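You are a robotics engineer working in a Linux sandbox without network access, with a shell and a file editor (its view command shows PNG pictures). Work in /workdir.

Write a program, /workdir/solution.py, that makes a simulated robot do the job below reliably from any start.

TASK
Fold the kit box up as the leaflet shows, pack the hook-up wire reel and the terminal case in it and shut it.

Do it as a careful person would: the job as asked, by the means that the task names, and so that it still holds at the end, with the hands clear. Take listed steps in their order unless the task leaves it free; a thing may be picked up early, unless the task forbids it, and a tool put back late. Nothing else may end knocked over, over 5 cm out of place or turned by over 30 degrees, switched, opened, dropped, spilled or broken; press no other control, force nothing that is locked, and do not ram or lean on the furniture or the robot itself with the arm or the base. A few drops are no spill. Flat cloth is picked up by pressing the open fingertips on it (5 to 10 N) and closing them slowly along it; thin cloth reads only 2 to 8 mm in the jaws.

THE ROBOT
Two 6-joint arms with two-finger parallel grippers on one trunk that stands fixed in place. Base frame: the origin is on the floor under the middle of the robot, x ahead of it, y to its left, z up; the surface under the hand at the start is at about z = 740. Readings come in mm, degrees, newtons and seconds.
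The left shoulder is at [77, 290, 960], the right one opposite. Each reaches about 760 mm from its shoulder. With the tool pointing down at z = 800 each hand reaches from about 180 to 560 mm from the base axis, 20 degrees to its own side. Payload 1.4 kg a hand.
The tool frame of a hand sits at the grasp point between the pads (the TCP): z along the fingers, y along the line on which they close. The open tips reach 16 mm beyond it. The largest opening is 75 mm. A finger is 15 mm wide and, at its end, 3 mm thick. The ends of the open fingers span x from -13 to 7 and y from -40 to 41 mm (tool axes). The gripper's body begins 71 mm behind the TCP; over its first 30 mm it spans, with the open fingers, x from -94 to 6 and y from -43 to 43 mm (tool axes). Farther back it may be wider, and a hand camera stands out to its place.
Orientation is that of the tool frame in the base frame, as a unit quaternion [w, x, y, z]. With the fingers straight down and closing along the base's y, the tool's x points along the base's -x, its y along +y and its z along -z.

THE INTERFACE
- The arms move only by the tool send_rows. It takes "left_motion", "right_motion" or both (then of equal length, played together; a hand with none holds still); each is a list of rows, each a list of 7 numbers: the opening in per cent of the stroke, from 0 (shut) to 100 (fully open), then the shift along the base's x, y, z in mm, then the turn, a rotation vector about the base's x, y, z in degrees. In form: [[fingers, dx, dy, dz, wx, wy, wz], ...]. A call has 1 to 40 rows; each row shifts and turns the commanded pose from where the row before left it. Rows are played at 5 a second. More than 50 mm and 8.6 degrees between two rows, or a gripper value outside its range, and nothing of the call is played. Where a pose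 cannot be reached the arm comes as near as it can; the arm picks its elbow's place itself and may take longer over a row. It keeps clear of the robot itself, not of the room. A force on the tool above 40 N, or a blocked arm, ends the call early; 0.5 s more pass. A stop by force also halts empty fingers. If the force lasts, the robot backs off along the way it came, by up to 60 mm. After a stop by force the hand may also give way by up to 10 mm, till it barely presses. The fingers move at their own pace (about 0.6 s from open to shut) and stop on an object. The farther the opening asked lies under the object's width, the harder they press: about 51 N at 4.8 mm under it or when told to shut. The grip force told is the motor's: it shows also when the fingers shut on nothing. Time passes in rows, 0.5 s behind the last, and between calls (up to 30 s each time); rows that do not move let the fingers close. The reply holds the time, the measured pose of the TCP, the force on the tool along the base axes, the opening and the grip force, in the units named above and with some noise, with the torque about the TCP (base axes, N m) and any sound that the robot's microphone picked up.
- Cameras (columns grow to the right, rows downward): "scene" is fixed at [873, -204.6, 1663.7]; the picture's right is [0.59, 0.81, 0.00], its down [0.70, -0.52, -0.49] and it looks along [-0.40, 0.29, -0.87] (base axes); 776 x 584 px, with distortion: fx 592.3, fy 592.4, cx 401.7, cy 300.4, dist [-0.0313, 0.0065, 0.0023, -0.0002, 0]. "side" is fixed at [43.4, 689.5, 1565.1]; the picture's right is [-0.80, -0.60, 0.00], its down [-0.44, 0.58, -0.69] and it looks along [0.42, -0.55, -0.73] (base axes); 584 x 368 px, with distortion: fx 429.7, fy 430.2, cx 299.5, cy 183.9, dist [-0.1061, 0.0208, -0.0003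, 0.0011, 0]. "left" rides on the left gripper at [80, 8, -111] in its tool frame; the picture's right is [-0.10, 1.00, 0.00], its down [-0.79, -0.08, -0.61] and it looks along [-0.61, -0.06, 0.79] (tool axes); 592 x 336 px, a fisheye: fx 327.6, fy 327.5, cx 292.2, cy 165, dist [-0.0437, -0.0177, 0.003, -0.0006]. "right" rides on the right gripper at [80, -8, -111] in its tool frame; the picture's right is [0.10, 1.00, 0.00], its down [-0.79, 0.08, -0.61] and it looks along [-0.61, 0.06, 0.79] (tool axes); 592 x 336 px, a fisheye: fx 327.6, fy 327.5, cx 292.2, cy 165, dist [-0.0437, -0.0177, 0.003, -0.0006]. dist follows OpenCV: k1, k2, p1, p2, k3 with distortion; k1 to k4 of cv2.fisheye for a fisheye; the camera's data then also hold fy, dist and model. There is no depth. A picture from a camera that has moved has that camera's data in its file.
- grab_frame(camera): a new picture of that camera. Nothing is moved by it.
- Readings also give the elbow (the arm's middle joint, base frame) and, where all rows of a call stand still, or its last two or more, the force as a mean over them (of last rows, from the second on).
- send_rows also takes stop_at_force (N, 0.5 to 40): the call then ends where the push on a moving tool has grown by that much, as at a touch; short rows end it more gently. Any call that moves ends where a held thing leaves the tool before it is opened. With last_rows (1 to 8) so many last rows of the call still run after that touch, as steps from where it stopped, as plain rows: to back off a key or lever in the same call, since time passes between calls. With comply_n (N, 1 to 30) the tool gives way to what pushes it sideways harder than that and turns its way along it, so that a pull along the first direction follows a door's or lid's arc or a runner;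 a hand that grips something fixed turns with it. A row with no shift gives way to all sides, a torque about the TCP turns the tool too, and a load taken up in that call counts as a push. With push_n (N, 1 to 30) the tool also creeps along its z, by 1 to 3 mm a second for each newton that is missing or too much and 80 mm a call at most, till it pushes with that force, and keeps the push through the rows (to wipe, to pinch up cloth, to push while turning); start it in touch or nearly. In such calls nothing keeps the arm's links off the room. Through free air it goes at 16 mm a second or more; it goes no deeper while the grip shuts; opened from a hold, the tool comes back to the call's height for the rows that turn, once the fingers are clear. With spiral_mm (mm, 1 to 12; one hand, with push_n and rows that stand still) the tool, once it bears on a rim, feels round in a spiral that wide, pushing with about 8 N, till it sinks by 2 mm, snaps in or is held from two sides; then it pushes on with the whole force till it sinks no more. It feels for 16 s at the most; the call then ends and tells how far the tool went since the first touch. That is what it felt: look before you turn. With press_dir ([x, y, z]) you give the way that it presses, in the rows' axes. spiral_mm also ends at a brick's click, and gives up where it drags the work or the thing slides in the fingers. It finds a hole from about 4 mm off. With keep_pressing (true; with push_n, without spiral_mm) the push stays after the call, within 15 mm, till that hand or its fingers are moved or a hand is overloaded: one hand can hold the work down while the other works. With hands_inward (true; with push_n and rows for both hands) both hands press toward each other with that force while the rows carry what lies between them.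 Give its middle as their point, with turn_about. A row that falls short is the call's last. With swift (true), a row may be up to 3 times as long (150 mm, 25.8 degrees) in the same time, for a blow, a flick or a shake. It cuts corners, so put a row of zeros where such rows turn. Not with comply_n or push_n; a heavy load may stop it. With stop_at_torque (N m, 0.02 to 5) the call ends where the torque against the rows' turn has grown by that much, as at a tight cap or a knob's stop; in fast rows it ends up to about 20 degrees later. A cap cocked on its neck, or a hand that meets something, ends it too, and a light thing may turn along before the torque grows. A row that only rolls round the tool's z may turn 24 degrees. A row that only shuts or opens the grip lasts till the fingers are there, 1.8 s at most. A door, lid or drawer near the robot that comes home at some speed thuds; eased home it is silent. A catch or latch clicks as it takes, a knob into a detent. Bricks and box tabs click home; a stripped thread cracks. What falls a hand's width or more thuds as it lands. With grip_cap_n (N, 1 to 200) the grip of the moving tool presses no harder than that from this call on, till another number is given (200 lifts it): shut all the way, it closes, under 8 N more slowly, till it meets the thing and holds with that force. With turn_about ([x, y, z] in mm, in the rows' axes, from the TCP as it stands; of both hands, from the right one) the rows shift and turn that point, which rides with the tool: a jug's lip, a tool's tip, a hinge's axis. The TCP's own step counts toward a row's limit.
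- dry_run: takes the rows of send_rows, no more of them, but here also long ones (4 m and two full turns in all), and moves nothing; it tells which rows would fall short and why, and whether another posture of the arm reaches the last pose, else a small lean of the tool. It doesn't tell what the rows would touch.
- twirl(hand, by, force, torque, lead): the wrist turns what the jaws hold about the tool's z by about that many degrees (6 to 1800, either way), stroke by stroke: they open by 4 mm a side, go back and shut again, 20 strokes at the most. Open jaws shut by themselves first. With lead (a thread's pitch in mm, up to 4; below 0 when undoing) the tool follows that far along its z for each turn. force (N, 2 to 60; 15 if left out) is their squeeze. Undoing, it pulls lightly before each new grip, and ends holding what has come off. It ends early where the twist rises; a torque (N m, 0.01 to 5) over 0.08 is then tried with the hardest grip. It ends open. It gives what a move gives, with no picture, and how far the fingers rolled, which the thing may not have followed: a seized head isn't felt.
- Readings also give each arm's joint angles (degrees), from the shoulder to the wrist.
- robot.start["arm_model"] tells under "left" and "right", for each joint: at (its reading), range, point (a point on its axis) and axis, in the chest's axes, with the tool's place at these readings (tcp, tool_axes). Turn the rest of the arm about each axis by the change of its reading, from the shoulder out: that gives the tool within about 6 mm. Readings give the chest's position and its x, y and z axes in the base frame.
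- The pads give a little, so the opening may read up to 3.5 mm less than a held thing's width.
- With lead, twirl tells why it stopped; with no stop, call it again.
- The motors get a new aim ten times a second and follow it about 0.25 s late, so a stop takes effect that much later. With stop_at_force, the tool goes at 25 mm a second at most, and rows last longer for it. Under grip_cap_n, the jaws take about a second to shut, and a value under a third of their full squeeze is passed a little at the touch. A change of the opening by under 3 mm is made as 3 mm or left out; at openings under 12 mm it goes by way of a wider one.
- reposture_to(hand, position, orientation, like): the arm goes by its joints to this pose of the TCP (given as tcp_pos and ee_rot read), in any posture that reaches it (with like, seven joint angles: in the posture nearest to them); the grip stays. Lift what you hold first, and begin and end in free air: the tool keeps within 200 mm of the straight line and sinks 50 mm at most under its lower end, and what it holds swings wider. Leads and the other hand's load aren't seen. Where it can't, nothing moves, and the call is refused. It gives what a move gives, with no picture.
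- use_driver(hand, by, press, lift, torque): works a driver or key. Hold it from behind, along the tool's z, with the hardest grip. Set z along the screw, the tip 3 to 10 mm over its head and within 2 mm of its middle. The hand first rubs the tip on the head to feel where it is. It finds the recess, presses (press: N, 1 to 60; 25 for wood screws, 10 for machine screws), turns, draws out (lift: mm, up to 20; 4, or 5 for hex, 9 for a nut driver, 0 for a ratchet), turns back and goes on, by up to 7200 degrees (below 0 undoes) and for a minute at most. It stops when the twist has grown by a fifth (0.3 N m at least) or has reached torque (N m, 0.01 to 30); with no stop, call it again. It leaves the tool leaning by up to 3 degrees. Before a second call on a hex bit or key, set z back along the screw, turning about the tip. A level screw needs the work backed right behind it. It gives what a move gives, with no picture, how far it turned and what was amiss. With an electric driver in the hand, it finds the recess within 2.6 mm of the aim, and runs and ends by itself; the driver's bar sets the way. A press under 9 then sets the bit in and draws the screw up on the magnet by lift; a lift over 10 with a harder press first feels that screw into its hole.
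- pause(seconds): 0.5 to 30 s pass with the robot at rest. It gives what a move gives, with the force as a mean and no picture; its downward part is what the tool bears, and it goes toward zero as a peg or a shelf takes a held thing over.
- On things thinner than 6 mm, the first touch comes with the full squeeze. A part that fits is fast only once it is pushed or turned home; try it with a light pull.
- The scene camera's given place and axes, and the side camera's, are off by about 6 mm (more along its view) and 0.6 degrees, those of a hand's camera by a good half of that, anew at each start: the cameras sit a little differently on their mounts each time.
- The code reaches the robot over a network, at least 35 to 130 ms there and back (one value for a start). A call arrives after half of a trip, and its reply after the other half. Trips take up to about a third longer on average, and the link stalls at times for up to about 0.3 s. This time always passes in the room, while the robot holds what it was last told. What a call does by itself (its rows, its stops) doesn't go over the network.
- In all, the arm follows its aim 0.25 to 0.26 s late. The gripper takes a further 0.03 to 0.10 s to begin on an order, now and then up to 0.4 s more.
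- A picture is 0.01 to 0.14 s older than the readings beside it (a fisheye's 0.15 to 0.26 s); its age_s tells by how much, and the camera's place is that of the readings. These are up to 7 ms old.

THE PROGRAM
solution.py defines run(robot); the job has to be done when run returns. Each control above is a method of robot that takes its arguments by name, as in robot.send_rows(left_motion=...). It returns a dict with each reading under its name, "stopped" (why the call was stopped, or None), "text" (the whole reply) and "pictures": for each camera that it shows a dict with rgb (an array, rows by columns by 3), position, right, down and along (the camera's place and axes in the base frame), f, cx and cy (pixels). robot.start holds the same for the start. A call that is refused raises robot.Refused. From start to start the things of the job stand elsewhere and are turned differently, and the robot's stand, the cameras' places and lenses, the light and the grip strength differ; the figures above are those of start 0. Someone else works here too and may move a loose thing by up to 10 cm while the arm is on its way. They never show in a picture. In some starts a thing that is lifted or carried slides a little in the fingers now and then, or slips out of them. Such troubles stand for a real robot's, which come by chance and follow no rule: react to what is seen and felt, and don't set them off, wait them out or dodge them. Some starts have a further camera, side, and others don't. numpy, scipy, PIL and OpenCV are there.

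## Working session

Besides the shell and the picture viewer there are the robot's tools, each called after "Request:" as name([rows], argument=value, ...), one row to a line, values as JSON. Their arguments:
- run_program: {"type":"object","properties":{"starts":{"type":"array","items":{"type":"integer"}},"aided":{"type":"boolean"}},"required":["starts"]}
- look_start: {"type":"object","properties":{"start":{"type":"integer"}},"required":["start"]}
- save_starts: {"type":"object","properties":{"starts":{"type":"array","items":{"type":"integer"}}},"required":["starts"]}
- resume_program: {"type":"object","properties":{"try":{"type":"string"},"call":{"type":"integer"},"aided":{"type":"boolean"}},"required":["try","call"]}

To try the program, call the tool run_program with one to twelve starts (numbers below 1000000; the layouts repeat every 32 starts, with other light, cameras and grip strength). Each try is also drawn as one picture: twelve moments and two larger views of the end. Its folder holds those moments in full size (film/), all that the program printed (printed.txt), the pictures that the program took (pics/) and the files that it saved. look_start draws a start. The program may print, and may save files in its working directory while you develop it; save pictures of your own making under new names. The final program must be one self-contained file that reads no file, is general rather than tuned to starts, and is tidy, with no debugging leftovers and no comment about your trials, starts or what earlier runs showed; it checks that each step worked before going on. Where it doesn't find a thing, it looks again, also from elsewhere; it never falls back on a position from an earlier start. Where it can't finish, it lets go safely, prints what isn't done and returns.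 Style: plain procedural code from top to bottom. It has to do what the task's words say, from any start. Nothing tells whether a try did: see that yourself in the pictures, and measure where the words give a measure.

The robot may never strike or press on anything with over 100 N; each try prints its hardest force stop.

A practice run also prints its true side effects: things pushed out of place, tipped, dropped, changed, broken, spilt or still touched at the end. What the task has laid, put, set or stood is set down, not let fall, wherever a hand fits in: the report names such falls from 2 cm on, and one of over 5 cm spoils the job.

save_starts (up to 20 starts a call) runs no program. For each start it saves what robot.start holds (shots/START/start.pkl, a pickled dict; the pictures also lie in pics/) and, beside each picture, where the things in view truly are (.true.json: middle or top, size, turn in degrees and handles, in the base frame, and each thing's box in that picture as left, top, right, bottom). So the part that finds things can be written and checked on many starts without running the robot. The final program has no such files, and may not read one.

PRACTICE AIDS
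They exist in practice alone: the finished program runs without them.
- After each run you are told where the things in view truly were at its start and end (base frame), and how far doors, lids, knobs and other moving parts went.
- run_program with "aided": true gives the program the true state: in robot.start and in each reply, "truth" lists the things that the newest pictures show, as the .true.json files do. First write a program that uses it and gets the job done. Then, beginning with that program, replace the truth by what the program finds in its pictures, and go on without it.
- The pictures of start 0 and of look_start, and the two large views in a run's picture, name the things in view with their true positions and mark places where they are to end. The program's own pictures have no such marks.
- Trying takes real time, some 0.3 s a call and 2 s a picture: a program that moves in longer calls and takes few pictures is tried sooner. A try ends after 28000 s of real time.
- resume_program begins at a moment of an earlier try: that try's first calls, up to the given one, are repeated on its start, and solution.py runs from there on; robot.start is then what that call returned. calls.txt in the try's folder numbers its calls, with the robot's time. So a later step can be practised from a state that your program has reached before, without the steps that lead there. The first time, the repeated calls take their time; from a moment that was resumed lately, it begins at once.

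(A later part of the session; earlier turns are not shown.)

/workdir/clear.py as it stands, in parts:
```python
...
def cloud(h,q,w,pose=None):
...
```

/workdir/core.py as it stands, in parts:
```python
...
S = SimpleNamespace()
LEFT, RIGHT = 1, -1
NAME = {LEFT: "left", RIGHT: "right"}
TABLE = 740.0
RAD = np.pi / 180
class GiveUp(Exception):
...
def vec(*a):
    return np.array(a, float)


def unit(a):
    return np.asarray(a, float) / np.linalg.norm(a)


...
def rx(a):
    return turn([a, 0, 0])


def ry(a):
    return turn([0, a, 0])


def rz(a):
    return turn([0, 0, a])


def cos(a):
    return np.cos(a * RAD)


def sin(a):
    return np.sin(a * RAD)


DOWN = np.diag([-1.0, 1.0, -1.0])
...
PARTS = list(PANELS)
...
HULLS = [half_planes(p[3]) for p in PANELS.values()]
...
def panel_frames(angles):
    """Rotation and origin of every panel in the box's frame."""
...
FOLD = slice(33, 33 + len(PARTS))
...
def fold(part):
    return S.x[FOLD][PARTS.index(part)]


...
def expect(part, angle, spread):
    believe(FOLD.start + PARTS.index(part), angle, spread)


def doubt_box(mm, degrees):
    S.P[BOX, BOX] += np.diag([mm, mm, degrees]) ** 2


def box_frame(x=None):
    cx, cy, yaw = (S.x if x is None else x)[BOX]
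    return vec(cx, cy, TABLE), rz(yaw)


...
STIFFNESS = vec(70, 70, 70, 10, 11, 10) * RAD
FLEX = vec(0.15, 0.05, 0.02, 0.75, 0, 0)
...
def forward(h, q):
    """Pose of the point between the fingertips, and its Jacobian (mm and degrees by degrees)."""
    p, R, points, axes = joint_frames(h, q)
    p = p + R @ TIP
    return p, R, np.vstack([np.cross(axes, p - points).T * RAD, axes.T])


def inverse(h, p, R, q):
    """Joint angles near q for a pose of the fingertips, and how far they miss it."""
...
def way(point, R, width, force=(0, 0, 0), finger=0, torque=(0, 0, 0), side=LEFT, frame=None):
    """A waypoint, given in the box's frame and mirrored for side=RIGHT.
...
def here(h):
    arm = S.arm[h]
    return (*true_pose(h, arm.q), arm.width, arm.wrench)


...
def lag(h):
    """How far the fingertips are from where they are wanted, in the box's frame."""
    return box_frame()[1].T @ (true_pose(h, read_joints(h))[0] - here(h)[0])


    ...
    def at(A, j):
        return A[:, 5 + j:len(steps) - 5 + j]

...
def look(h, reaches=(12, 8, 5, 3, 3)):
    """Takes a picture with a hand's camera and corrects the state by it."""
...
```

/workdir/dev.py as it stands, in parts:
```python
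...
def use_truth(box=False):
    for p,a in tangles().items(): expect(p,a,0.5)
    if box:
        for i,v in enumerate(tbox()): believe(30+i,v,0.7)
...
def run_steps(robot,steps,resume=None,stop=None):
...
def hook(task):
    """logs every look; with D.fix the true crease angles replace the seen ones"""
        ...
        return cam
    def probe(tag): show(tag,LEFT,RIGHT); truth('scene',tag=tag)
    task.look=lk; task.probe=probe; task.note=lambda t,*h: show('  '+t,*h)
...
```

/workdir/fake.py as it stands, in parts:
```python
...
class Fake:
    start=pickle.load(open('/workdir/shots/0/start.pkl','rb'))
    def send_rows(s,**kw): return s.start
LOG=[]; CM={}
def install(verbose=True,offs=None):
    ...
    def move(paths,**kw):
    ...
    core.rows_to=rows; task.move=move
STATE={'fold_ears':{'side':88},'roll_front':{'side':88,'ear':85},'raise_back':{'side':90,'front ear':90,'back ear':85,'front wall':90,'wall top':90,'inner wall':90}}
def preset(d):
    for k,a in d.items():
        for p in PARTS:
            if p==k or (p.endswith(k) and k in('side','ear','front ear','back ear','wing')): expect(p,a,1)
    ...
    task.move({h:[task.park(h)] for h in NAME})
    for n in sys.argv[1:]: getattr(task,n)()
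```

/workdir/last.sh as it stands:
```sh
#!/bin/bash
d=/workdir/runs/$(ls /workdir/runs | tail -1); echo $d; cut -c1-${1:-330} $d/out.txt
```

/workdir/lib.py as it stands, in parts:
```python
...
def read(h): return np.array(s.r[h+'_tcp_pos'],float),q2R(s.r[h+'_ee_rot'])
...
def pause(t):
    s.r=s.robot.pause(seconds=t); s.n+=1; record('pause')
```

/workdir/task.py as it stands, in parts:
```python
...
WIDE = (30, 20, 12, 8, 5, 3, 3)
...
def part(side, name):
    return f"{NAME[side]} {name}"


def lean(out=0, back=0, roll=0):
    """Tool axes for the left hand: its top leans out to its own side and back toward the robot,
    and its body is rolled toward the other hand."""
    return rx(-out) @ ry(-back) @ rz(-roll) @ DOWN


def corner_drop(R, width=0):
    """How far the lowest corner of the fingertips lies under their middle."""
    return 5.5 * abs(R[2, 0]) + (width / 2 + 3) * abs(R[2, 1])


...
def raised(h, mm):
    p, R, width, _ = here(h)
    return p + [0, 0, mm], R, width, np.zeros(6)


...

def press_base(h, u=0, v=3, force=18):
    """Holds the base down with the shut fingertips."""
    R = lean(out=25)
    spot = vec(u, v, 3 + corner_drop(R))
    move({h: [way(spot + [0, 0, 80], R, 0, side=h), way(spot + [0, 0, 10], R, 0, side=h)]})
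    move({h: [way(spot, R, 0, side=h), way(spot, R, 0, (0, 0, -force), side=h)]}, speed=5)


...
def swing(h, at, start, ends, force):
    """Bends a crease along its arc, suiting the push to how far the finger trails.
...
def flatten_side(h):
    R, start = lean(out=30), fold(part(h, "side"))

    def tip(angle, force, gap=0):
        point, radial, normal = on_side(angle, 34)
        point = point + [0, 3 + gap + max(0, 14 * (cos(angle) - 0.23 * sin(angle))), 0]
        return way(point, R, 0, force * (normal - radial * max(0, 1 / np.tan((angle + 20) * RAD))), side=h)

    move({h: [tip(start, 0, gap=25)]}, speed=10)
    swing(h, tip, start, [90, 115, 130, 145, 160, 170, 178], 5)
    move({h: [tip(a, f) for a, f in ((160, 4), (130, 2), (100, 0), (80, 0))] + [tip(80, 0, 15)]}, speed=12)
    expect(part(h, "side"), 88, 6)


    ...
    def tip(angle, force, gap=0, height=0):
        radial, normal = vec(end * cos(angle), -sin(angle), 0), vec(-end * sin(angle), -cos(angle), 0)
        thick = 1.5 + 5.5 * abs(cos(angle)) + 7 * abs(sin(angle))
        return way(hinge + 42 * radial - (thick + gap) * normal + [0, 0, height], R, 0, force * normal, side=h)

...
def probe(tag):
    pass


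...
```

Request:
resume_program(try="017_start0", call=31, aided=true)

```text
start 0: the program ran to its end; ended at 83 s after 25 calls; force stops 1, the hardest at 42 N; side effects: kb is still touched; picture: runs/019_start0/film.png
truly, at the start (base frame, mm): kit box middle [400.0, -46.0, 741.0], turned -103.0 degrees; hook-up wire reel middle [387.0, -248.0, 749.0], turned -128.0 degrees; kit box inside top [401.0, -46.0, 743.0], turned -103.0 degrees; terminal case middle [378.0, 189.0, 749.0], turned -97.0 degrees; kit box right front ear middle [287.0, -129.0, 741.0], turned to -0.0 degrees (shut 90.0, open 0.0); kit box left front ear middle [333.0, 77.0, 741.0], turned to -0.0 degrees (shut 90.0, open 0.0); kit box right side middle [377.0, -149.0, 741.0], turned to -0.0 degrees (shut 90.0, open 0.0); kit box front wall middle [311.0, -26.0, 741.0], turned to -0.0 degrees (shut 90.0, open 0.0); kit box wall top middle [284.0, -20.0, 741.0], turned to -0.0 degrees (shut 90.0, open 0.0); kit box inner wall middle [258.0, -14.0, 741.0], turned to 0.0 degrees (shut 90.0, open 0.0); kit box left side middle [423.0, 57.0, 741.0], turned to -0.0 degrees (shut 90.0, open 0.0); kit box right back ear middle [465.0, -169.0, 741.0], turned to 0.0 degrees (shut 90.0, open 0.0); kit box back wall middle [488.0, -66.0, 741.0], turned to -0.0 degrees (shut 90.0, open 0.0); kit box left back ear middle [511.0, 37.0, 741.0], turned to 0.0 degrees (shut 90.0, open 0.0); kit box right lid wing middle [554.0, -178.0, 741.0], turned to 0.0 degrees (shut 90.0, open 0.0); kit box lid middle [572.0, -84.0, 741.0], turned to -0.0 degrees (shut 90.0, open 0.0)
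truly, at the end (base frame, mm): kit box middle [364.0, -2.0, 741.0], turned -92.0 degrees; hook-up wire reel middle [387.0, -248.0, 749.0], turned -128.0 degrees; kit box inside top [365.0, -2.0, 743.0], turned -92.0 degrees; terminal case middle [377.0, 193.0, 749.0], turned -96.0 degrees; kit box left side middle [366.0, 86.0, 765.0], turned to 76.2 degrees (shut 90.0, open 0.0); kit box right side middle [360.0, -107.0, 742.0], turned to 0.1 degrees (shut 90.0, open 0.0); kit box front wall middle [273.0, 1.0, 742.0], turned to 0.0 degrees (shut 90.0, open 0.0); kit box back wall middle [454.0, -4.0, 742.0], turned to 0.0 degrees (shut 90.0, open 0.0); kit box left back ear middle [456.0, 83.0, 765.0], turned to -0.4 degrees (shut 90.0, open 0.0); kit box left front ear middle [274.0, 89.0, 765.0], turned to -0.4 degrees (shut 90.0, open 0.0); kit box wall top middle [245.0, 2.0, 742.0], turned to -0.0 degrees (shut 90.0, open 0.0); kit box right back ear middle [450.0, -110.0, 742.0], turned to 0.1 degrees (shut 90.0, open 0.0); kit box right front ear middle [268.0, -104.0, 742.0], turned to 0.1 degrees (shut 90.0, open 0.0); kit box inner wall middle [218.0, 3.0, 742.0], turned to -0.0 degrees (shut 90.0, open 0.0); kit box lid middle [540.0, -7.0, 742.0], turned to -0.0 degrees (shut 90.0, open 0.0); kit box left lid wing middle [546.0, 88.0, 742.0], turned to 0.0 degrees (shut 90.0, open 0.0)
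truly, parts that move: kit box right front ear turns from 90 (shut) to 0 (open) degrees: -0 at the start, -0 to 0.1 on the way, 0.1 at the end; kit box left front ear turns from 90 (shut) to 0 (open) degrees: -0 at the start, -11.2 to 0.1 on the way, -0.4 at the end; kit box right side turns from 90 (shut) to 0 (open) degrees: -0 at the start, -0 to 0.1 on the way, 0.1 at the end; kit box front wall turns from 90 (shut) to 0 (open) degrees: -0 at the start, -0 to -0 on the way, 0 at the end; kit box wall top turns from 90 (shut) to 0 (open) degrees: -0 at the start, -0 to -0 on the way, -0 at the end; kit box inner wall turns from 90 (shut) to 0 (open) degrees: 0 at the start, 0 to 0 on the way, -0 at the end; kit box left side turns from 90 (shut) to 0 (open) degrees: -0 at the start, -0 to 140.2 on the way, 76.2 at the end; kit box right back ear turns from 90 (shut) to 0 (open) degrees: 0 at the start, 0 to 0.1 on the way, 0.1 at the end
/workdir/core.py:25: RuntimeWarning: invalid value encountered in divide
  return np.asarray(a, float) / np.linalg.norm(a)
  r = _umath_linalg.det(a, signature=signature)
```

```bash
cd /workdir && ./last.sh 130
```

```text
/workdir/runs/019_start0
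[36]   look l 208/321 box [363.2  -1.9  -1.5] err [-0.8  0.1  0.5] 
[39]   look l 220/332 box [363.1  -1.9  -1.5] err [-0.9  0.1  0.5] ls=9~1/9.3
[41]   swing 70 force 3.8 trail -0.1 l: tip[-0.6 79.3 50.1] lag[-0.6  1.3  2.3] r[0.6 0.2 0.3] F[-0.3  3.7 -1.4] w40.3
[41] over l: tip[-0.6 79.3 50.1] lag[-0.6  1.3  2.3] r[0.6 0.2 0.3] F[-0.3  3.7 -1.4] w40.3 r: tip[ -0.8 -10.7   3.5] lag[-1.4 -0.
[42]   T over box [364.0, -2.0, 741.0] -2.0 tilt 0  ls=69.0
[44]   look l 181/315 box [363.1  -2.   -1.5] err [-0.9  0.   0.5] ls=32~0/32.8
[46]   swing 90 force 5.0 trail -8.0 l: tip[ 0.6 78.  42.9] lag[ 0.6 -8.   7.4] r[-1.1 -0.6 -0.2] F[-1.9  2.3  0. ] w0.0
[47]   swing 115 force 4.0 trail -1.5 l: tip[-0.2 70.1 32.3] lag[-0.2 -1.4 -0.6] r[ 0.1 -0.  -0.1] F[-1.   3.4  1. ] w0.0
[47]  l: tip[-0.2 70.1 32.3] lag[-0.2 -1.4 -0.6] r[ 0.1 -0.  -0.1] F[-1.   3.4  1. ] w0.0 r: tip[ -0.9 -10.7   3.5] lag[-1.4 -0.8 
[48]   T  box [364.0, -2.0, 741.0] -2.0 tilt 0  ls=113.8
[49]   swing 130 force 3.9 trail -0.7 l: tip[-0.1 63.  28.4] lag[-0.1 -0.8 -0.1] r[0.3 0.1 0.1] F[-0.9  2.8  3.2] w0.0
[49]  l: tip[-0.1 63.  28.4] lag[-0.1 -0.8 -0.1] r[0.3 0.1 0.1] F[-0.9  2.8  3.2] w0.0 r: tip[ -0.9 -10.7   3.5] lag[-1.4 -0.8 -0.
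[50]   T  box [364.0, -2.0, 741.0] -2.0 tilt 0  ls=127.4
[51]   swing 145 force 3.8 trail 2.7 l: tip[ 0.1 58.7 24.7] lag[0.1 1.2 2.5] r[0.2 0.3 0.4] F[-0.4  4.8  6. ] w0.0
[51]  l: tip[ 0.1 58.7 24.7] lag[0.1 1.2 2.5] r[0.2 0.3 0.4] F[-0.4  4.8  6. ] w0.0 r: tip[ -0.9 -10.7   3.5] lag[-1.4 -0.8 -0.9] 
[52]   T  box [364.0, -2.0, 741.0] -2.0 tilt 0  lbe=-2.3 lfe=-2.4 ls=135.7
[53]   swing 160 force 4.1 trail 8.5 l: tip[-0.2 56.6 22.3] lag[-0.2  3.5  7.8] r[0.2 0.6 0.3] F[-1.   4.6  9. ] w0.0
[53]  l: tip[-0.2 56.6 22.3] lag[-0.2  3.5  7.8] r[0.2 0.6 0.3] F[-1.   4.6  9. ] w0.0 r: tip[ -0.8 -10.7   3.6] lag[-1.3 -0.8 -0.
[54]   T  box [364.0, -2.0, 741.0] -2.0 tilt 0  lbe=-11.1 lfe=-11.2 ls=140.2
[55] !! ['stopped in row 14 (left hand): the force on the tool passed its limit at 42 N (the readings are from after the stop); th
[55]   swing 170 force 5.1 trail nan l: tip[ -8.1 144.6   0.4] lag[0. 0. 0.] r[0. 0. 0.] F[-0.6 -1.1  1. ] w0.0
[55]  l: tip[ -8.1 144.6   0.4] lag[0. 0. 0.] r[0. 0. 0.] F[-0.6 -1.1  1. ] w0.0 r: tip[-0.6 -4.2  8. ] lag[-1.1  5.6  3.6] r[ 3.1
[56]   T  box [364.0, -2.0, 741.0] -2.0 tilt 0  ls=76.2
ows_to
    row = np.r_[width / 0.75, shift, turn_of(R @ arm.sent[1].T)]
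                                     ~~~~~~~^^^^^^^^^^^^^^^^^^^
  File "/workdir/core.py", line 33, in turn_of
    return Rotation.from_matrix(R).as_rotvec() / RAD
           ~~~~~~~~~~~~~~~~~~~~^^^
  File "scipy/spatial/transform/_rotation.pyx", line 1159, in scipy.spatial.transform._rotation.Rotation.from_matrix
    u, s, vh = gufunc(a, signature=signature)
               ~~~~~~^^^^^^^^^^^^^^^^^^^^^^^^
    raise LinAlgError("SVD did not converge")
numpy.linalg.LinAlgError: SVD did not converge
```

```bash
cd /workdir && python3 - <<'E'
s=open('task.py').read()
s=s.replace('''        return way(point, R, 0, force * (normal - radial * max(0, 1 / np.tan((angle + 20) * RAD))), side=h)
''','''        return way(point, R, 0, force * (normal - radial * np.interp(angle, [30, 70], [0.8, 0])), side=h)
''')
s=s.replace('''    swing(h, tip, start, [90, 115, 130, 145, 160, 170, 178], 5)
    move({h: [tip(a, f) for a, f in ((160, 4), (130, 2), (100, 0), (80, 0))] + [tip(80, 0, 15)]}, speed=12)
''','''    swing(h, tip, start, [100, 128], 4)
    back = [tip(a, f) for a, f in ((110, 3), (90, 1), (70, 0), (50, 0))]
    for k in range(3):
        if h == LEFT and k:
            S.robot.pause(seconds=10 * k * k - 10 * (k == 2))
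            probe("held")
        move({h: back}, speed=12, rest=2)
        probe("free")
        move({h: [tip(a, f) for a, f in ((70, 0.3), (90, 2), (110, 3), (128, 4))]}, speed=8, rest=1)
        probe("again")
    move({h: [tip(140, 8), tip(145, 16)]}, speed=8, rest=1)
    probe("hard")
    move({h: back}, speed=12, rest=2)
    probe("free")
''')
open('task.py','w').write(s)
E

```

```text
(no output)
```

Request:
resume_program(try="017_start0", call=31, aided=true)

```text
start 0: the program ran to its end; ended at 197 s after 76 calls; force stops 0; side effects: none; picture: runs/020_start0/film.png
truly, at the start (base frame, mm): kit box middle [400.0, -46.0, 741.0], turned -103.0 degrees; hook-up wire reel middle [387.0, -248.0, 749.0], turned -128.0 degrees; kit box inside top [401.0, -46.0, 743.0], turned -103.0 degrees; terminal case middle [378.0, 189.0, 749.0], turned -97.0 degrees; kit box right front ear middle [287.0, -129.0, 741.0], turned to -0.0 degrees (shut 90.0, open 0.0); kit box left front ear middle [333.0, 77.0, 741.0], turned to -0.0 degrees (shut 90.0, open 0.0); kit box right side middle [377.0, -149.0, 741.0], turned to -0.0 degrees (shut 90.0, open 0.0); kit box front wall middle [311.0, -26.0, 741.0], turned to -0.0 degrees (shut 90.0, open 0.0); kit box wall top middle [284.0, -20.0, 741.0], turned to -0.0 degrees (shut 90.0, open 0.0); kit box inner wall middle [258.0, -14.0, 741.0], turned to 0.0 degrees (shut 90.0, open 0.0); kit box left side middle [423.0, 57.0, 741.0], turned to -0.0 degrees (shut 90.0, open 0.0); kit box right back ear middle [465.0, -169.0, 741.0], turned to 0.0 degrees (shut 90.0, open 0.0); kit box back wall middle [488.0, -66.0, 741.0], turned to -0.0 degrees (shut 90.0, open 0.0); kit box left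 back ear middle [511.0, 37.0, 741.0], turned to 0.0 degrees (shut 90.0, open 0.0); kit box right lid wing middle [554.0, -178.0, 741.0], turned to 0.0 degrees (shut 90.0, open 0.0); kit box lid middle [572.0, -84.0, 741.0], turned to -0.0 degrees (shut 90.0, open 0.0)
truly, at the end (base frame, mm): kit box middle [363.0, -1.0, 741.0], turned -92.0 degrees; hook-up wire reel middle [387.0, -248.0, 749.0], turned -128.0 degrees; kit box inside top [365.0, -1.0, 743.0], turned -92.0 degrees; terminal case middle [378.0, 189.0, 749.0], turned -97.0 degrees; kit box right side middle [361.0, -87.0, 765.0], turned to 80.2 degrees (shut 90.0, open 0.0); kit box left side middle [366.0, 83.0, 765.0], turned to 81.9 degrees (shut 90.0, open 0.0); kit box right front ear middle [269.0, -89.0, 764.0], turned to -9.7 degrees (shut 90.0, open 0.0); kit box right back ear middle [451.0, -94.0, 764.0], turned to -9.6 degrees (shut 90.0, open 0.0); kit box front wall middle [273.0, 1.0, 742.0], turned to 0.0 degrees (shut 90.0, open 0.0); kit box left front ear middle [274.0, 90.0, 765.0], turned to -7.9 degrees (shut 90.0, open 0.0); kit box back wall middle [454.0, -4.0, 742.0], turned to 0.1 degrees (shut 90.0, open 0.0); kit box left back ear middle [456.0, 84.0, 765.0], turned to -7.8 degrees (shut 90.0, open 0.0); kit box wall top middle [245.0, 2.0, 742.0], turned to -0.0 degrees (shut 90.0, open 0.0); kit box inner wall middle [218.0, 3.0, 742.0], turned to -0.0 degrees (shut 90.0, open 0.0); kit box right lid wing middle [540.0, -102.0, 742.0], turned to 0.0 degrees (shut 90.0, open 0.0); kit box lid middle [540.0, -7.0, 742.0], turned to -0.1 degrees (shut 90.0, open 0.0)
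truly, parts that move: kit box right front ear turns from 90 (shut) to 0 (open) degrees: -0 at the start, -24.6 to 0.1 on the way, -9.7 at the end; kit box left front ear turns from 90 (shut) to 0 (open) degrees: -0 at the start, -21.3 to 0.1 on the way, -7.9 at the end; kit box right side turns from 90 (shut) to 0 (open) degrees: -0 at the start, -0 to 146 on the way, 80.2 at the end; kit box front wall turns from 90 (shut) to 0 (open) degrees: -0 at the start, -0 to -0 on the way, 0 at the end; kit box wall top turns from 90 (shut) to 0 (open) degrees: -0 at the start, -0 to -0 on the way, -0 at the end; kit box inner wall turns from 90 (shut) to 0 (open) degrees: 0 at the start, 0 to 0 on the way, -0 at the end; kit box left side turns from 90 (shut) to 0 (open) degrees: -0 at the start, -0 to 144.6 on the way, 81.9 at the end; kit box right back ear turns from 90 (shut) to 0 (open) degrees: 0 at the start, -24.6 to 0.2 on the way, -9.6 at the end
```

```bash
cd /workdir && ./last.sh 130 | grep -v ' l: tip.* r: '
```

```text
/workdir/runs/020_start0
[36]   look l 205/320 box [363.2  -1.9  -1.5] err [-0.8  0.1  0.5] 
[39]   look l 216/331 box [363.2  -1.9  -1.5] err [-0.8  0.1  0.5] ls=12~1/12.7
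[41]   swing 70 force 3.8 trail 0.6 l: tip[-1.3 78.8 47.4] lag[-1.3  1.9  2.1] r[0.8 0.3 0.3] F[-1.8  3.9 -2.5] w40.3
[42]   T over box [364.0, -2.0, 741.0] -2.0 tilt 0  ls=68.5
[44]   look l 178/318 box [363.1  -2.   -1.5] err [-0.9 -0.   0.5] ls=32~0/32.5
[46]   swing 100 force 4.0 trail -10.5 l: tip[ 0.8 67.6 45.6] lag[  0.8 -12.5  10.3] r[-2.5  0.1 -0.4] F[-2.6  1.2  4.2] w0.0
[47]   swing 128 force 2.7 trail -2.5 l: tip[ 1.3 54.1 38.8] lag[  1.3 -10.6   9.6] r[-2.4  0.1 -0.2] F[-0.7  0.6  3.3] w0.0
[48]   T  box [364.0, -2.0, 741.0] -2.0 tilt 0  ls=127.8
[50]   T free box [364.0, -2.0, 741.0] -2.0 tilt 0  ls=65.0
[52]   T again box [364.0, -2.0, 741.0] -2.0 tilt 0  ls=128.1
[54]   T held box [364.0, -2.0, 741.0] -2.0 tilt 0  ls=129.0
[56]   T free box [364.0, -2.0, 741.0] -2.0 tilt 0  ls=76.2
[58]   T again box [364.0, -2.0, 741.0] -2.0 tilt 0  ls=129.7
[60]   T held box [364.0, -2.0, 741.0] -2.0 tilt 0  ls=131.5
[62]   T free box [364.0, -2.0, 741.0] -2.0 tilt 0  ls=78.0
[64]   T again box [364.0, -2.0, 741.0] -2.0 tilt 0  ls=130.0
[66]   T hard box [364.0, -2.0, 741.0] -2.0 tilt 0  lbe=-21.3 lfe=-21.3 ls=144.6
[68]   T free box [364.0, -2.0, 741.0] -2.0 tilt 0  lbe=-7.9 lfe=-7.9 ls=82.0
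[70]   look l 287/414 box [363.8  -1.2  -1.7] err [-0.2  0.8  0.3] ls=86~0/82.0 lfe=0~0/-7.9 lbe=0~0/-7.9
[76]   look r 161/315 box [363.3  -2.   -1.6] err [-0.7  0.   0.4] 
[79]   look r 168/319 box [363.3  -1.8  -1.5] err [-0.7 -0.8  0.5] rs=11~1/11.1
[81]   swing 70 force 3.8 trail -0.6 r: tip[ -2.6 -77.9  48.5] lag[-2.6 -0.5  2.2] r[-0.5  0.4 -0.3] F[-0.7 -3.8 -2.7] w40.3
[82]   T over box [364.0, -1.0, 741.0] -2.0 tilt 0  lbe=-7.8 lfe=-7.9 ls=82.0 rs=69.8
[84]   look r 125/317 box [363.3  -1.8  -1.5] err [-0.7 -0.8  0.5] rs=33~0/33.4
[86]   swing 100 force 4.0 trail -12.6 r: tip[ -0.1 -65.3  46.4] lag[-0.1 14.8 11.1] r[3.1 0.1 0.2] F[-1.6 -1.5  3.9] w0.0
[87]   swing 128 force 2.5 trail -4.7 r: tip[  0.2 -51.8  38.1] lag[ 0.2 13.   8.9] r[3.1 0.2 0.5] F[-1.7 -0.5  3.5] w0.0
[88]   T  box [364.0, -1.0, 741.0] -2.0 tilt 0  lbe=-7.8 lfe=-7.9 ls=82.0 rs=130.5
[90]   T free box [364.0, -1.0, 741.0] -2.0 tilt 0  lbe=-7.8 lfe=-7.9 ls=82.0 rs=66.0
[92]   T again box [364.0, -1.0, 741.0] -2.0 tilt 0  lbe=-7.8 lfe=-7.9 ls=82.0 rs=129.6
[94]   T free box [364.0, -1.0, 741.0] -2.0 tilt 0  lbe=-7.8 lfe=-7.9 ls=82.0 rs=69.1
[96]   T again box [364.0, -1.0, 741.0] -2.0 tilt 0  lbe=-7.8 lfe=-7.9 ls=82.0 rs=130.3
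[98]   T free box [364.0, -1.0, 741.0] -2.0 tilt 0  lbe=-7.8 lfe=-7.9 ls=82.0 rs=71.5
[100]   T again box [363.0, -1.0, 741.0] -2.0 tilt 0  lbe=-7.8 lfe=-7.9 ls=81.9 rs=131.6
[102]   T hard box [363.0, -1.0, 741.0] -2.0 tilt 0  lbe=-7.8 lfe=-7.9 ls=81.9 rbe=-24.6 rfe=-24.6 rs=146.0
[104]   T free box [363.0, -1.0, 741.0] -2.0 tilt 0  lbe=-7.8 lfe=-7.9 ls=81.9 rbe=-9.6 rfe=-9.7 rs=80.2
[106]   look r 224/413 box [363.3  -2.3  -1.2] err [ 0.3 -1.3  0.8] rs=82~0/80.2 rfe=1~0/-9.7 rbe=0~0/-9.6
== checkpoint fold_sides call 107 t=197.2 cpu=4
```

```bash
cd /workdir
python3 - <<'E'
s=open('task.py').read()
a=s.index('def press_base')
s=s[:a]+'''def press_base(h, u=0, v=10, roll=0, force=18):
    """Holds the base down with the shut fingertips."""
    R = lean(out=25, roll=roll)
    spot = vec(u, v, 3 + corner_drop(R))
    move({h: [way(spot + [0, 0, 80], R, 0, side=h), way(spot + [0, 0, 10], R, 0, side=h)]})
    move({h: [way(spot, R, 0, side=h), way(spot, R, 0, (0, 0, -force), side=h)]}, speed=5)


def lift_off(h):
    p, R, width, _ = here(h)
    move({h: [(p, R, width, np.zeros(6)), raised(h, 90)]})


def set_after(angle):
    """The angle that a crease springs back to from a fold this far."""
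    return 0.55 * (angle - 10)


def fold_for(angle):
    return angle / 0.55 + 10


def flap_of(h, name):
    """A flap that is creased to the base. In its own frame it lies along y, seen as by the left hand."""
    origin, B = box_frame()
    if name == "front wall":
        return SimpleNamespace(name=name, length=99.4, torque=0.23, roll=FROLL, finger=1 if FROLL == 0 else -1,
                               frame=(origin + B @ vec(-66.6, 10 * h, 1.5), B @ rz(90 * h)))
    return SimpleNamespace(name=name, length=48, torque=0.18, roll=0, finger=1, frame=(origin + B @ vec(0, 81.5 * h, 1.5), B))


FROLL = 0
HROLL = 45


def on_flap(angle, r):
    """A point on a flap's outer face, and the directions along it and across it."""
    radial, normal = vec(0, cos(angle), sin(angle)), vec(0, -sin(angle), cos(angle))
    return r * radial - 1.5 * normal, radial, normal


def prise(h, flap):
    """Lifts a flat flap by the friction of one pad on its edge, till its crease takes a set."""
    R, need = lean(out=8, roll=flap.roll), 1600 * flap.torque / flap.length

    def pad(angle, push=0, lift=0, gap=0, height=0):
        point, radial, normal = on_flap(angle, flap.length + gap)
        return way(point + [0, 0, height], R, 40, lift * normal - push * radial, flap.finger, side=h, frame=flap.frame)

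    move({h: [pad(0, gap=8, height=70), pad(0, gap=8, height=14)]}, rest=1)
    look(h)
    push = 1.92 * need
    move({h: [pad(0, 0, -2.5, gap=8), pad(0, 1, -2.5), pad(0, push, -2), pad(7, push, need / 3), pad(14, push, need / 1.5), pad(21, push, need),
              pad(27, push, need), pad(33, 0.9 * push, 0.8 * need)]}, speed=5)
    probe("prised")
    move({h: [pad(15, push / 3, 0), pad(12, gap=12)]}, speed=5)
    expect(flap.name, 12, 6)
    move({h: [pad(12, gap=12, height=30)]}, rest=1)
    look(h, WIDE)


def swing(h, at, start, ends, force):
    """Bends a crease along its arc, suiting the push to how far the finger trails.

    at(angle, force) is the pushing finger's waypoint. Tells whether the finger stayed on the card."""
    angle = start
    for end in ends:
        arc = np.linspace(angle, end, int((end - angle) / 10) + 2)[1:]
        if not move({h: [at(a, force * min(1, (a - start) / (fold_for(max(0, start)) - start))) for a in arc]}, speed=7, rest=1):
            return False
        trail = -lag(h) @ box_frame()[1].T @ unit(here(h)[3][:3])
        note(f"swing {end:.0f} force {force:.1f} trail {trail:.1f}", h)
        if abs(trail) > 15:
            return False
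        angle, force = end, max(0.3, force + 0.1 * trail)
    return True


def bend(h, flap, goal, hold=0):
    """Bends a flap that stands clear of the table over to an angle, with one pad behind it."""
    R, start = lean(out=25, roll=flap.roll), fold(flap.name)
    depth = min(16, on_flap(start, flap.length)[0][2] / cos(25))

    def pad(angle, force, gap=0):
        point, radial, normal = on_flap(angle, flap.length)
        point = point + R[:, 2] * depth if angle < 65 else point - radial * depth
        force *= np.interp(angle, [55, 70], [1 - depth / flap.length, 1])
        push = force * (normal - radial * np.interp(angle, [10, 30, 60], [1.2, 0.6, 0]))
        return way(point + [0, gap, 0], R, 35, push, flap.finger, side=h, frame=flap.frame)

    move({h: [pad(start, 0, gap=12)]}, speed=10)
    force = 1000 * flap.torque / (flap.length - depth)
    swing(h, pad, start, [a for a in (100, 125) if a < goal] + [goal], 0.9 * force)
    if hold:
        move({h: [pad(goal, hold)]}, ramp=2)
        S.robot.pause(seconds=7)
    probe("over")
    back = set_after(goal) * (1.16 if hold else 1)
    move({h: [pad(a, force * (a - back) / (goal - back)) for a in np.linspace(goal, back, 5)[1:]] + [pad(back - 8, 0, gap=12)]}, speed=12)
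    expect(flap.name, back, 5)


def view_side(h):
    move({h: [raised(h, 30), way(vec(0, 110, 90), lean(out=35, roll=80), 75, side=h)]}, spin=8, rest=1)
    doubt_box(2, 1)
    look(h, WIDE)


def fold_sides():
    for h in (LEFT, RIGHT):
        move({h: [way(vec(0, 130, 110), lean(out=8), 40, side=h)]})
        press_base(-h)
        side = flap_of(h, part(h, "side"))
        prise(h, side)
        bend(h, side, 70)
        look(h, WIDE)
        bend(h, side, 142, hold=11)
        view_side(h)
        lift_off(-h)


def bulge(R, normal, rise):
    """How far the shut fingers stand out from their tips' middle toward a wall that reaches up by rise."""
    corners = np.array([[x, y, 0] for x in (-5.5, 5.5) for y in (-3, 3)]) @ R.T
    edges = np.array([[-0.76, 0, -1], [-0.76, 0, -1], [0, -0.28, -1], [0, 0.28, -1]]) @ R.T
    return (np.r_[corners, corners + edges * (rise - corners[:, 2:]) / edges[:, 2:]] @ normal).max()


def push_ear(h, end, goal):
    """Swings the ear at the front (end=-1) or back (end=1) of a side inward."""
    name = part(h, "front ear" if end < 0 else "back ear")
    start = fold(name)

    def tip(angle, force, gap=0, height=0):
        R = lean(out=np.interp(angle, [40, 130], [27, 10]), back=30 if end < 0 else 0)
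        radial, normal = vec(end * cos(angle), -sin(angle), 0), vec(-end * sin(angle), -cos(angle), 0)
        point = vec(63.3 * end, 83, 26 + height) + 38 * radial - (1.5 + bulge(R, normal, 22) + gap) * normal
        return way(point, R, 0, force * normal, side=h)

    move({h: [tip(start, 0, 15, 50), tip(start, 0, 15)]}, speed=15, spin=8)
    swing(h, tip, start, [100, goal], 1.6)
    probe("over")
    back = set_after(goal)
    move({h: [tip(a, 0) for a in (goal - 25, back + 15, back)] + [tip(back, 0, 5, 50)]}, speed=12, rest=1)
    expect(name, back, 6)


def fold_ears():
    for h in (RIGHT, LEFT):
        move({h: [way(vec(0, 130, 110), lean(out=27), 0, side=h)]})
        press_base(-h, v=20, force=15)
        for end in (-1, 1):
            push_ear(h, end, 140)
        view_side(h)
        lift_off(-h)


def raise_front():
    h = LEFT
    flap = flap_of(h, "front wall")
    move({h: [way(vec(-120, 60, 110), lean(back=8, roll=FROLL - 90), 40, side=h)]}, spin=8)
    press_base(-h, u=5, v=15, roll=HROLL)
    prise(h, flap)
    bend(h, flap, 92)
    move({h: [raised(h, 40)]}, rest=1)
    look(h, WIDE)


def probe(tag):
    pass


def note(*a):
    pass
'''
open('task.py','w').write(s)
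s=open('fake.py').read()
s=s.replace("STATE={'fold_ears':{'side':88},'roll_front':{'side':88,'ear':85},","STATE={'fold_ears':{'side':84},'raise_front':{'side':84,'ear':72},").replace("    def send_rows(s,**kw): return s.start","    def send_rows(s,**kw): return s.start\n    pause=send_rows")
s=s.replace("    for n in sys.argv[1:]: getattr(task,n)()","    exec(os.environ.get('X',''),vars(task))\n    for n in sys.argv[1:]: getattr(task,n)()")
open('fake.py','w').write(s)
E
python3 fake.py fold_sides fold_ears; for f in 0 180; do for r in 0 45 80; do echo FROLL $f HROLL $r; X="FROLL=$f;HROLL=$r" python3 fake.py raise_front 2>&1 | tail -5; done; done
```

```text
bend:170 gap (40, 'finger', 'body') lim (65, 'l', 5) low (89, 'body') box (61, 'body', 'left side')
press_base:81 gap (121, 'body', 'finger') lim (66, 'l', 4) low (62, 'body') box (11, 'body', 'left side')
bend:170 gap (41, 'body', 'finger') lim (65, 'r', 5) low (89, 'body') box (61, 'body', 'right side')
push_ear:215 gap (164, 'body', 'finger') lim (8, 'r', 3) low (65, 'cam') box (70, 'body', 'right side')
swing:144 gap (91, 'body', 'finger') lim (10, 'r', 3) low (65, 'cam') box (40, 'body', 'right front ear')
push_ear:215 gap (160, 'finger', 'body') lim (8, 'l', 3) low (65, 'cam') box (70, 'body', 'left side')
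swing:144 gap (87, 'finger', 'body') lim (10, 'l', 3) low (65, 'cam') box (40, 'body', 'left front ear')
FROLL 0 HROLL 0
  File "/workdir/fake.py", line 19, in rows
    r=rows0(h,*a); CM[h]=inverse(h,*S.arm[h].sent,S.arm[h].q)[0]; LOG.append((h,dict(CM),{k:(S.arm[k].q.copy(),S.arm[k].width) for k in NAME})); return r
  File "/workdir/core.py", line 287, in rows_to
    raise GiveUp(f"the {NAME[h]} hand can't reach {p.round()}")
core.GiveUp: the left hand can't reach [243.  80. 857.]
FROLL 0 HROLL 45
  File "/workdir/fake.py", line 19, in rows
    r=rows0(h,*a); CM[h]=inverse(h,*S.arm[h].sent,S.arm[h].q)[0]; LOG.append((h,dict(CM),{k:(S.arm[k].q.copy(),S.arm[k].width) for k in NAME})); return r
  File "/workdir/core.py", line 287, in rows_to
    raise GiveUp(f"the {NAME[h]} hand can't reach {p.round()}")
core.GiveUp: the left hand can't reach [243.  80. 857.]
FROLL 0 HROLL 80
  File "/workdir/fake.py", line 19, in rows
    r=rows0(h,*a); CM[h]=inverse(h,*S.arm[h].sent,S.arm[h].q)[0]; LOG.append((h,dict(CM),{k:(S.arm[k].q.copy(),S.arm[k].width) for k in NAME})); return r
  File "/workdir/core.py", line 287, in rows_to
    raise GiveUp(f"the {NAME[h]} hand can't reach {p.round()}")
core.GiveUp: the left hand can't reach [243.  80. 857.]
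FROLL 180 HROLL 0
prise:128 gap (2, 'body', 'cam') lim (53, 'l', 4) low (83, 'body') box (49, 'body', 'right side')
prise:131 gap (26, 'body', 'cam') lim (54, 'l', 4) low (106, 'body') box (68, 'body', 'right side')
bend:166 gap (35, 'body', 'cam') lim (53, 'l', 4) low (74, 'body') box (72, 'body', 'inner wall')
swing:144 gap (9, 'w5', 'fore') lim (55, 'l', 4) low (78, 'body') box (73, 'body', 'inner wall')
bend:174 gap (26, 'w5', 'fore') lim (55, 'l', 4) low (114, 'body') box (92, 'body', 'right side')
FROLL 180 HROLL 45
prise:125 gap (40, 'w5', 'fore') lim (45, 'l', 4) low (97, 'body') box (61, 'body', 'right side')
prise:128 gap (8, 'w5', 'fore') lim (53, 'l', 4) low (83, 'body') box (49, 'body', 'right side')
prise:131 gap (28, 'w5', 'fore') lim (54, 'l', 4) low (106, 'body') box (68, 'body', 'right side')
swing:144 gap (-12, 'w5', 'fore') lim (55, 'l', 4) low (78, 'body') box (73, 'body', 'inner wall')
bend:174 gap (8, 'w5', 'fore') lim (55, 'l', 4) low (114, 'body') box (92, 'body', 'right side')
FROLL 180 HROLL 80
prise:128 gap (-9, 'w5', 'fore') lim (53, 'l', 4) low (83, 'body') box (49, 'body', 'right side')
prise:131 gap (11, 'w5', 'fore') lim (54, 'l', 4) low (106, 'body') box (68, 'body', 'right side')
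prise:133 gap (39, 'w5', 'fore') lim (49, 'l', 4) low (136, 'body') box (94, 'body', 'right side')
swing:144 gap (-30, 'w5', 'fore') lim (55, 'l', 4) low (78, 'body') box (73, 'body', 'inner wall')
bend:174 gap (-10, 'w5', 'fore') lim (55, 'l', 4) low (114, 'body') box (92, 'body', 'right side')
```

```bash
cd /workdir && cat > opt1.py <<'E'
import fake,clear,task
from core import *
from task import lean
from scipy.optimize import differential_evolution
fake.install(False); fake.preset({'side':84,'ear':72})
o,B=box_frame(); Rs,ts=panel_frames(S.x[FOLD])
Q0={h:S.arm[h].q.copy() for h in NAME}
def pose(h,w):
    p,R,width,wr=w; q,miss=inverse(h,p,R,Q0[h]); J=forward(h,q)[2]
    tq=J[:3].T@wr[:3]/RAD/1000+J[3:].T@wr[3:]; qc=q+tq/STIFFNESS+FLEX*tq
    lim=np.minimum(qc-S.arm[h].range[:,0],S.arm[h].range[:,1]-qc).min()-10*miss
    return clear.cloud(h,qc,width),clear.cloud(h,q,width),lim
def boxgap(T,zmin=12):
    T=T[T[:,2]>TABLE+zmin]; X=(T[:,:3]-o)@B; g=(T[:,2]-T[:,3]-TABLE)[T[:,4]>0].min()-25
    for k,H in enumerate(HULLS):
        if 'side' in PARTS[k] or 'ear' in PARTS[k]:
            L=(X-ts[k])@Rs[k]; g=min(g,(np.hypot(np.maximum((L[:,:2]@H[:,:2].T-H[:,2]).max(1),0),L[:,2])-T[:,3]-1.5).min())
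    return g
if __name__=='__main__':
  for wout,wv in ((0,20),(15,20),(25,20),(15,45),(25,45)):
    W=[pose(1,w) for w in (way(vec(-166,wv,0),lean(wout,8,90),40,(7,0,0),-1),way(vec(-66,wv,85),lean(wout,25,90),35,(3,0,0),-1),
       way(vec(-55,wv,88),lean(wout,20,90),50,(8,0,-2),1),way(vec(-33,wv,70),lean(wout,10,90),50,(3,0,-5),1),way(vec(-27,wv,50),lean(wout,0,90),50,(0,0,-9),1))]
    print('worker',wout,wv,'lim',[round(w[2]) for w in W])
    res=[]
    for out in (20,27,35):
     for back in (-15,0,15):
      for roll in (-45,0,45,90):
       for v in (15,35):
        C,T,lim=pose(-1,way(vec(10,v,6),lean(out,back,roll),0,(0,0,-18),side=-1)); bg=boxgap(T)
        if lim>10 and bg>4: res.append((min(clear.gap(w[0],C) for w in W),out,back,roll,v,round(lim),round(bg)))
    for r in sorted(res)[::-1][:5]: print('  ',r)
E
python3 opt1.py
```

```text
worker 0 20 lim [61, 57, 58, 50, 41]
   ((10, 'w5', 'fore'), 27, -15, 45, 35, 48, 5)
   ((7, 'w5', 'w4'), 35, 15, 0, 15, 47, 5)
   ((6, 'w5', 'fore'), 20, -15, 0, 15, 44, 5)
   ((1, 'w5', 'fore'), 20, -15, 45, 35, 44, 13)
   ((-1, 'w5', 'w4'), 35, 0, 0, 15, 65, 8)
worker 15 20 lim [44, 52, 51, 58, 55]
   ((51, 'w5', 'w4'), 35, 0, 0, 15, 65, 8)
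   ((51, 'body', 'w4'), 35, 15, 0, 15, 47, 5)
   ((45, 'w5', 'w4'), 27, 0, 0, 35, 67, 4)
   ((45, 'w5', 'w4'), 27, -15, 45, 35, 48, 5)
   ((44, 'w5', 'fore'), 20, -15, 0, 15, 44, 5)
worker 25 20 lim [34, 42, 42, 48, 55]
   ((73, 'body', 'w4'), 35, 0, 0, 15, 65, 8)
   ((72, 'body', 'w4'), 35, 15, 0, 15, 47, 5)
   ((72, 'body', 'w4'), 27, 0, 0, 35, 67, 4)
   ((71, 'body', 'cam'), 20, -15, 0, 15, 44, 5)
   ((70, 'w5', 'w4'), 27, -15, 45, 35, 48, 5)
worker 15 45 lim [39, 46, 46, 53, 56]
   ((74, 'body', 'w4'), 35, 15, 0, 15, 47, 5)
   ((74, 'body', 'w4'), 35, 0, 0, 15, 65, 8)
   ((69, 'w5', 'w4'), 27, 0, 0, 35, 67, 4)
   ((65, 'w5', 'fore'), 20, -15, 0, 15, 44, 5)
   ((61, 'w5', 'w4'), 27, -15, 45, 35, 48, 5)
worker 25 45 lim [29, 38, 37, 44, 50]
   ((96, 'body', 'w4'), 35, 0, 0, 15, 65, 8)
   ((95, 'body', 'w4'), 35, 15, 0, 15, 47, 5)
   ((94, 'body', 'w4'), 27, 0, 0, 35, 67, 4)
   ((91, 'w5', 'w4'), 20, -15, 0, 15, 44, 5)
   ((89, 'w5', 'w4'), 27, -15, 45, 35, 48, 5)
```

```bash
cd /workdir && python3 - <<'E'
s=open('task.py').read()
s=s.replace('''torque=0.23, roll=FROLL, finger=1 if FROLL == 0 else -1,
                               frame=(origin + B @ vec(-66.6, 10 * h, 1.5), B @ rz(90 * h)))''','''torque=0.23, stance=rz(-90) @ ACROSS, finger=-1,
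                               frame=(origin + B @ vec(-66.6, 15 * h, 1.5), B @ rz(90 * h)))''')
s=s.replace("torque=0.18, roll=0, finger=1","torque=0.18, stance=DOWN, finger=1")
s=s.replace('''FROLL = 0
HROLL = 45
''','''ACROSS = lean(out=22, roll=90)
''')
s=s.replace("lean(out=8, roll=flap.roll)","rx(-8) @ flap.stance").replace("lean(out=25, roll=flap.roll)","rx(-25) @ flap.stance")
s=s.replace("return way(point + [0, 0, height], R, 40, lift","return way(point + [0, 0, height + 5.5 * abs(R[2, 0])], R, 40, lift")
s=s.replace("    depth = min(16, on_flap(start, flap.length)[0][2] / cos(25))","    depth = min(16, (on_flap(start, flap.length)[0][2] - 5.5 * abs(R[2, 0])) / cos(25))")
s=s.replace("point = point + R[:, 2] * depth if angle < 65","point = point - vec(0, sin(25), cos(25)) * depth if angle < 65")
s=s.replace("back=30 if end < 0 else 0","back=np.interp(angle, [30, 90], [10, 26]) * (end < 0)")
a=s.index('def raise_front'); b=s.index('def probe')
s=s[:a]+'''def raise_front():
    h = LEFT
    flap = flap_of(h, "front wall")
    move({h: [way(vec(-120, 60, 110), ACROSS, 40, side=h)]}, spin=8)
    press_base(-h, u=5, v=10)
    prise(h, flap)
    bend(h, flap, 92)
    move({h: [raised(h, 40)]}, rest=1)
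    look(h, WIDE)


def on_inner(wall, top, inner, r):
    """A point on the inner wall's outer face, and the direction into that face."""
    angles = np.cumsum([wall, top, inner])
    normal = vec(sin(angles[2]), 0, cos(angles[2]))
    return vec(-66.6 - cos(angles) @ [48, 6.9, r], 15, 1.5 + sin(angles) @ [48, 6.9, r]) - 1.5 * normal, normal


def roll_front():
    h = LEFT
    start = fold("front wall")

    def tip(wall, top, inner, force, width=52, gap=0):
        point, normal = on_inner(wall, top, inner, 31)
        slope = wall + top + inner
        R = ry(-np.interp(slope, [90, 180], [25, 0])) @ ACROSS
        edge = np.interp(slope, [160, 200], [3, 0]) + np.interp(slope, [40, 85], [12, 0])
        return way(point - [edge + gap, 0, -2], R, width, force * normal, finger=1, side=h)

    p, *rest = tip(start, 0, 0, 0, gap=15)
    move({h: [(p + [0, 0, 60], *rest), (p, *rest)]}, speed=15)
    for stage in ([(start, 0, 0, 0), (70, 3, 3, 1.2), (88, 5, 5, 3)], [(90, 15, 8, 8), (90, 30, 8, 6.5)], [(90, 50, 8, 5.5), (90, 70, 8, 5.5)],
                  [(90, 90, 8, 5.5)], [(90, 93, 20, 9)], [(90, 93, 35, 8, 47)], [(90, 93, 50, 7, 39)], [(90, 93, 65, 7, 30)], [(90, 93, 80, 7, 20)]):
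        move({h: [tip(*a) for a in stage]}, speed=5, rest=1)
        probe(str(stage[-1]))
    p, R, *_ = tip(90, 90, 90, 0, 10)
    move({h: [(p, R, 0, np.zeros(6))]}, speed=3, rest=4)
    probe("squeezed")
    move({h: [(p, R, 40, np.zeros(6))]}, rest=2)
    move({h: [raised(h, 80)]}, rest=1)
    probe("free")
    look(h)
    lift_off(-h)


'''+s[b:]
open('task.py','w').write(s)
E
python3 fake.py fold_ears raise_front roll_front
cat > solution.py <<'E'
import sys; sys.path.insert(0,'/workdir')
from dev import *
import task
hook(task)
def seed(): use_truth(True)
def run(robot):
    run_steps(robot,[seed,task.survey,task.centre_blank,task.fold_sides,task.fold_ears,task.raise_front,task.roll_front],resume=('017_start0','centre_blank'))
E
sed -i 's/def probe(tag): show(tag,LEFT,RIGHT); truth/def probe(tag): show(tag,*[h for h in NAME if S.arm[h].wrench[2]>-13]); truth/' dev.py
```

```text
press_base:81 gap (98, 'body', 'w4') lim (65, 'r', 4) low (62, 'body') box (11, 'body', 'right side')
roll_front:265 gap (42, 'body', 'w4') lim (42, 'l', 3) low (137, 'body') box (63, 'body', 'inner wall')
roll_front:265 gap (35, 'body', 'w4') lim (51, 'l', 3) low (128, 'cam') box (67, 'body', 'inner wall')
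roll_front:265 gap (37, 'w5', 'w4') lim (57, 'l', 3) low (116, 'cam') box (64, 'body', 'inner wall')
roll_front:265 gap (42, 'w5', 'w4') lim (56, 'l', 3) low (108, 'cam') box (55, 'body', 'inner wall')
roll_front:265 gap (42, 'w5', 'w4') lim (55, 'l', 3) low (101, 'cam') box (49, 'body', 'inner wall')
roll_front:265 gap (41, 'w5', 'w4') lim (55, 'l', 3) low (95, 'cam') box (44, 'body', 'inner wall')
roll_front:265 gap (43, 'w5', 'w4') lim (54, 'l', 3) low (91, 'cam') box (39, 'body', 'inner wall')
roll_front:265 gap (43, 'w5', 'w4') lim (54, 'l', 3) low (89, 'cam') box (35, 'body', 'inner wall')
roll_front:268 gap (31, 'w5', 'w4') lim (57, 'l', 3) low (88, 'cam') box (40, 'body', 'inner wall')
roll_front:270 gap (31, 'w5', 'w4') lim (57, 'l', 3) low (88, 'cam') box (40, 'body', 'inner wall')
roll_front:271 gap (19, 'body', 'w4') lim (55, 'l', 4) low (128, 'cam') box (71, 'body', 'inner wall')
lift_off:86 gap (11, 'body', 'cam') lim (51, 'r', 4) low (62, 'body') box (12, 'body', 'right side')
```

Request:
resume_program(try="017_start0", call=31, aided=true)

```text
start 0: the program ran to its end; ended at 245 s after 123 calls; force stops 0; side effects: none; picture: runs/021_start0/film.png
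truly, at the start (base frame, mm): kit box middle [400.0, -46.0, 741.0], turned -103.0 degrees; hook-up wire reel middle [387.0, -248.0, 749.0], turned -128.0 degrees; kit box inside top [401.0, -46.0, 743.0], turned -103.0 degrees; terminal case middle [378.0, 189.0, 749.0], turned -97.0 degrees; kit box right front ear middle [287.0, -129.0, 741.0], turned to -0.0 degrees (shut 90.0, open 0.0); kit box left front ear middle [333.0, 77.0, 741.0], turned to -0.0 degrees (shut 90.0, open 0.0); kit box right side middle [377.0, -149.0, 741.0], turned to -0.0 degrees (shut 90.0, open 0.0); kit box front wall middle [311.0, -26.0, 741.0], turned to -0.0 degrees (shut 90.0, open 0.0); kit box wall top middle [284.0, -20.0, 741.0], turned to -0.0 degrees (shut 90.0, open 0.0); kit box inner wall middle [258.0, -14.0, 741.0], turned to 0.0 degrees (shut 90.0, open 0.0); kit box left side middle [423.0, 57.0, 741.0], turned to -0.0 degrees (shut 90.0, open 0.0); kit box right back ear middle [465.0, -169.0, 741.0], turned to 0.0 degrees (shut 90.0, open 0.0); kit box back wall middle [488.0, -66.0, 741.0], turned to -0.0 degrees (shut 90.0, open 0.0); kit box left back ear middle [511.0, 37.0, 741.0], turned to 0.0 degrees (shut 90.0, open 0.0); kit box right lid wing middle [554.0, -178.0, 741.0], turned to 0.0 degrees (shut 90.0, open 0.0); kit box lid middle [572.0, -84.0, 741.0], turned to -0.0 degrees (shut 90.0, open 0.0)
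truly, at the end (base frame, mm): kit box middle [361.0, 38.0, 741.0], turned -97.0 degrees; hook-up wire reel middle [387.0, -248.0, 749.0], turned -128.0 degrees; kit box inside top [363.0, 37.0, 743.0], turned -97.0 degrees; terminal case middle [378.0, 189.0, 749.0], turned -97.0 degrees; kit box right side middle [351.0, -50.0, 765.0], turned to 73.9 degrees (shut 90.0, open 0.0); kit box right back ear middle [441.0, -56.0, 766.0], turned to 10.1 degrees (shut 90.0, open 0.0); kit box back wall middle [451.0, 27.0, 742.0], turned to 0.1 degrees (shut 90.0, open 0.0); kit box right front ear middle [259.0, -39.0, 765.0], turned to 1.5 degrees (shut 90.0, open 0.0); kit box front wall middle [271.0, 48.0, 742.0], turned to 0.1 degrees (shut 90.0, open 0.0); kit box left side middle [371.0, 121.0, 766.0], turned to 83.8 degrees (shut 90.0, open 0.0); kit box wall top middle [244.0, 51.0, 742.0], turned to -0.0 degrees (shut 90.0, open 0.0); kit box left back ear middle [460.0, 114.0, 765.0], turned to -6.0 degrees (shut 90.0, open 0.0); kit box left front ear middle [279.0, 135.0, 765.0], turned to -6.1 degrees (shut 90.0, open 0.0); kit box inner wall middle [217.0, 54.0, 742.0], turned to 0.6 degrees (shut 90.0, open 0.0); kit box lid middle [536.0, 17.0, 742.0], turned to -0.1 degrees (shut 90.0, open 0.0); kit box right lid wing middle [528.0, -77.0, 742.0], turned to 0.1 degrees (shut 90.0, open 0.0)
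truly, parts that move: kit box right front ear turns from 90 (shut) to 0 (open) degrees: -0 at the start, -26.9 to 15.7 on the way, 1.5 at the end; kit box left front ear turns from 90 (shut) to 0 (open) degrees: -0 at the start, -18.7 to 0.1 on the way, -6.1 at the end; kit box right side turns from 90 (shut) to 0 (open) degrees: -0 at the start, -0 to 145.9 on the way, 73.9 at the end; kit box front wall turns from 90 (shut) to 0 (open) degrees: -0 at the start, -1.3 to 0.2 on the way, 0.1 at the end; kit box wall top turns from 90 (shut) to 0 (open) degrees: -0 at the start, -0 to 0.4 on the way, -0 at the end; kit box inner wall turns from 90 (shut) to 0 (open) degrees: 0 at the start, 0 to 0.7 on the way, 0.6 at the end; kit box left side turns from 90 (shut) to 0 (open) degrees: -0 at the start, -0 to 142.9 on the way, 83.8 at the end; kit box right back ear turns from 90 (shut) to 0 (open) degrees: 0 at the start, -26.9 to 43.5 on the way, 10.1 at the end
```

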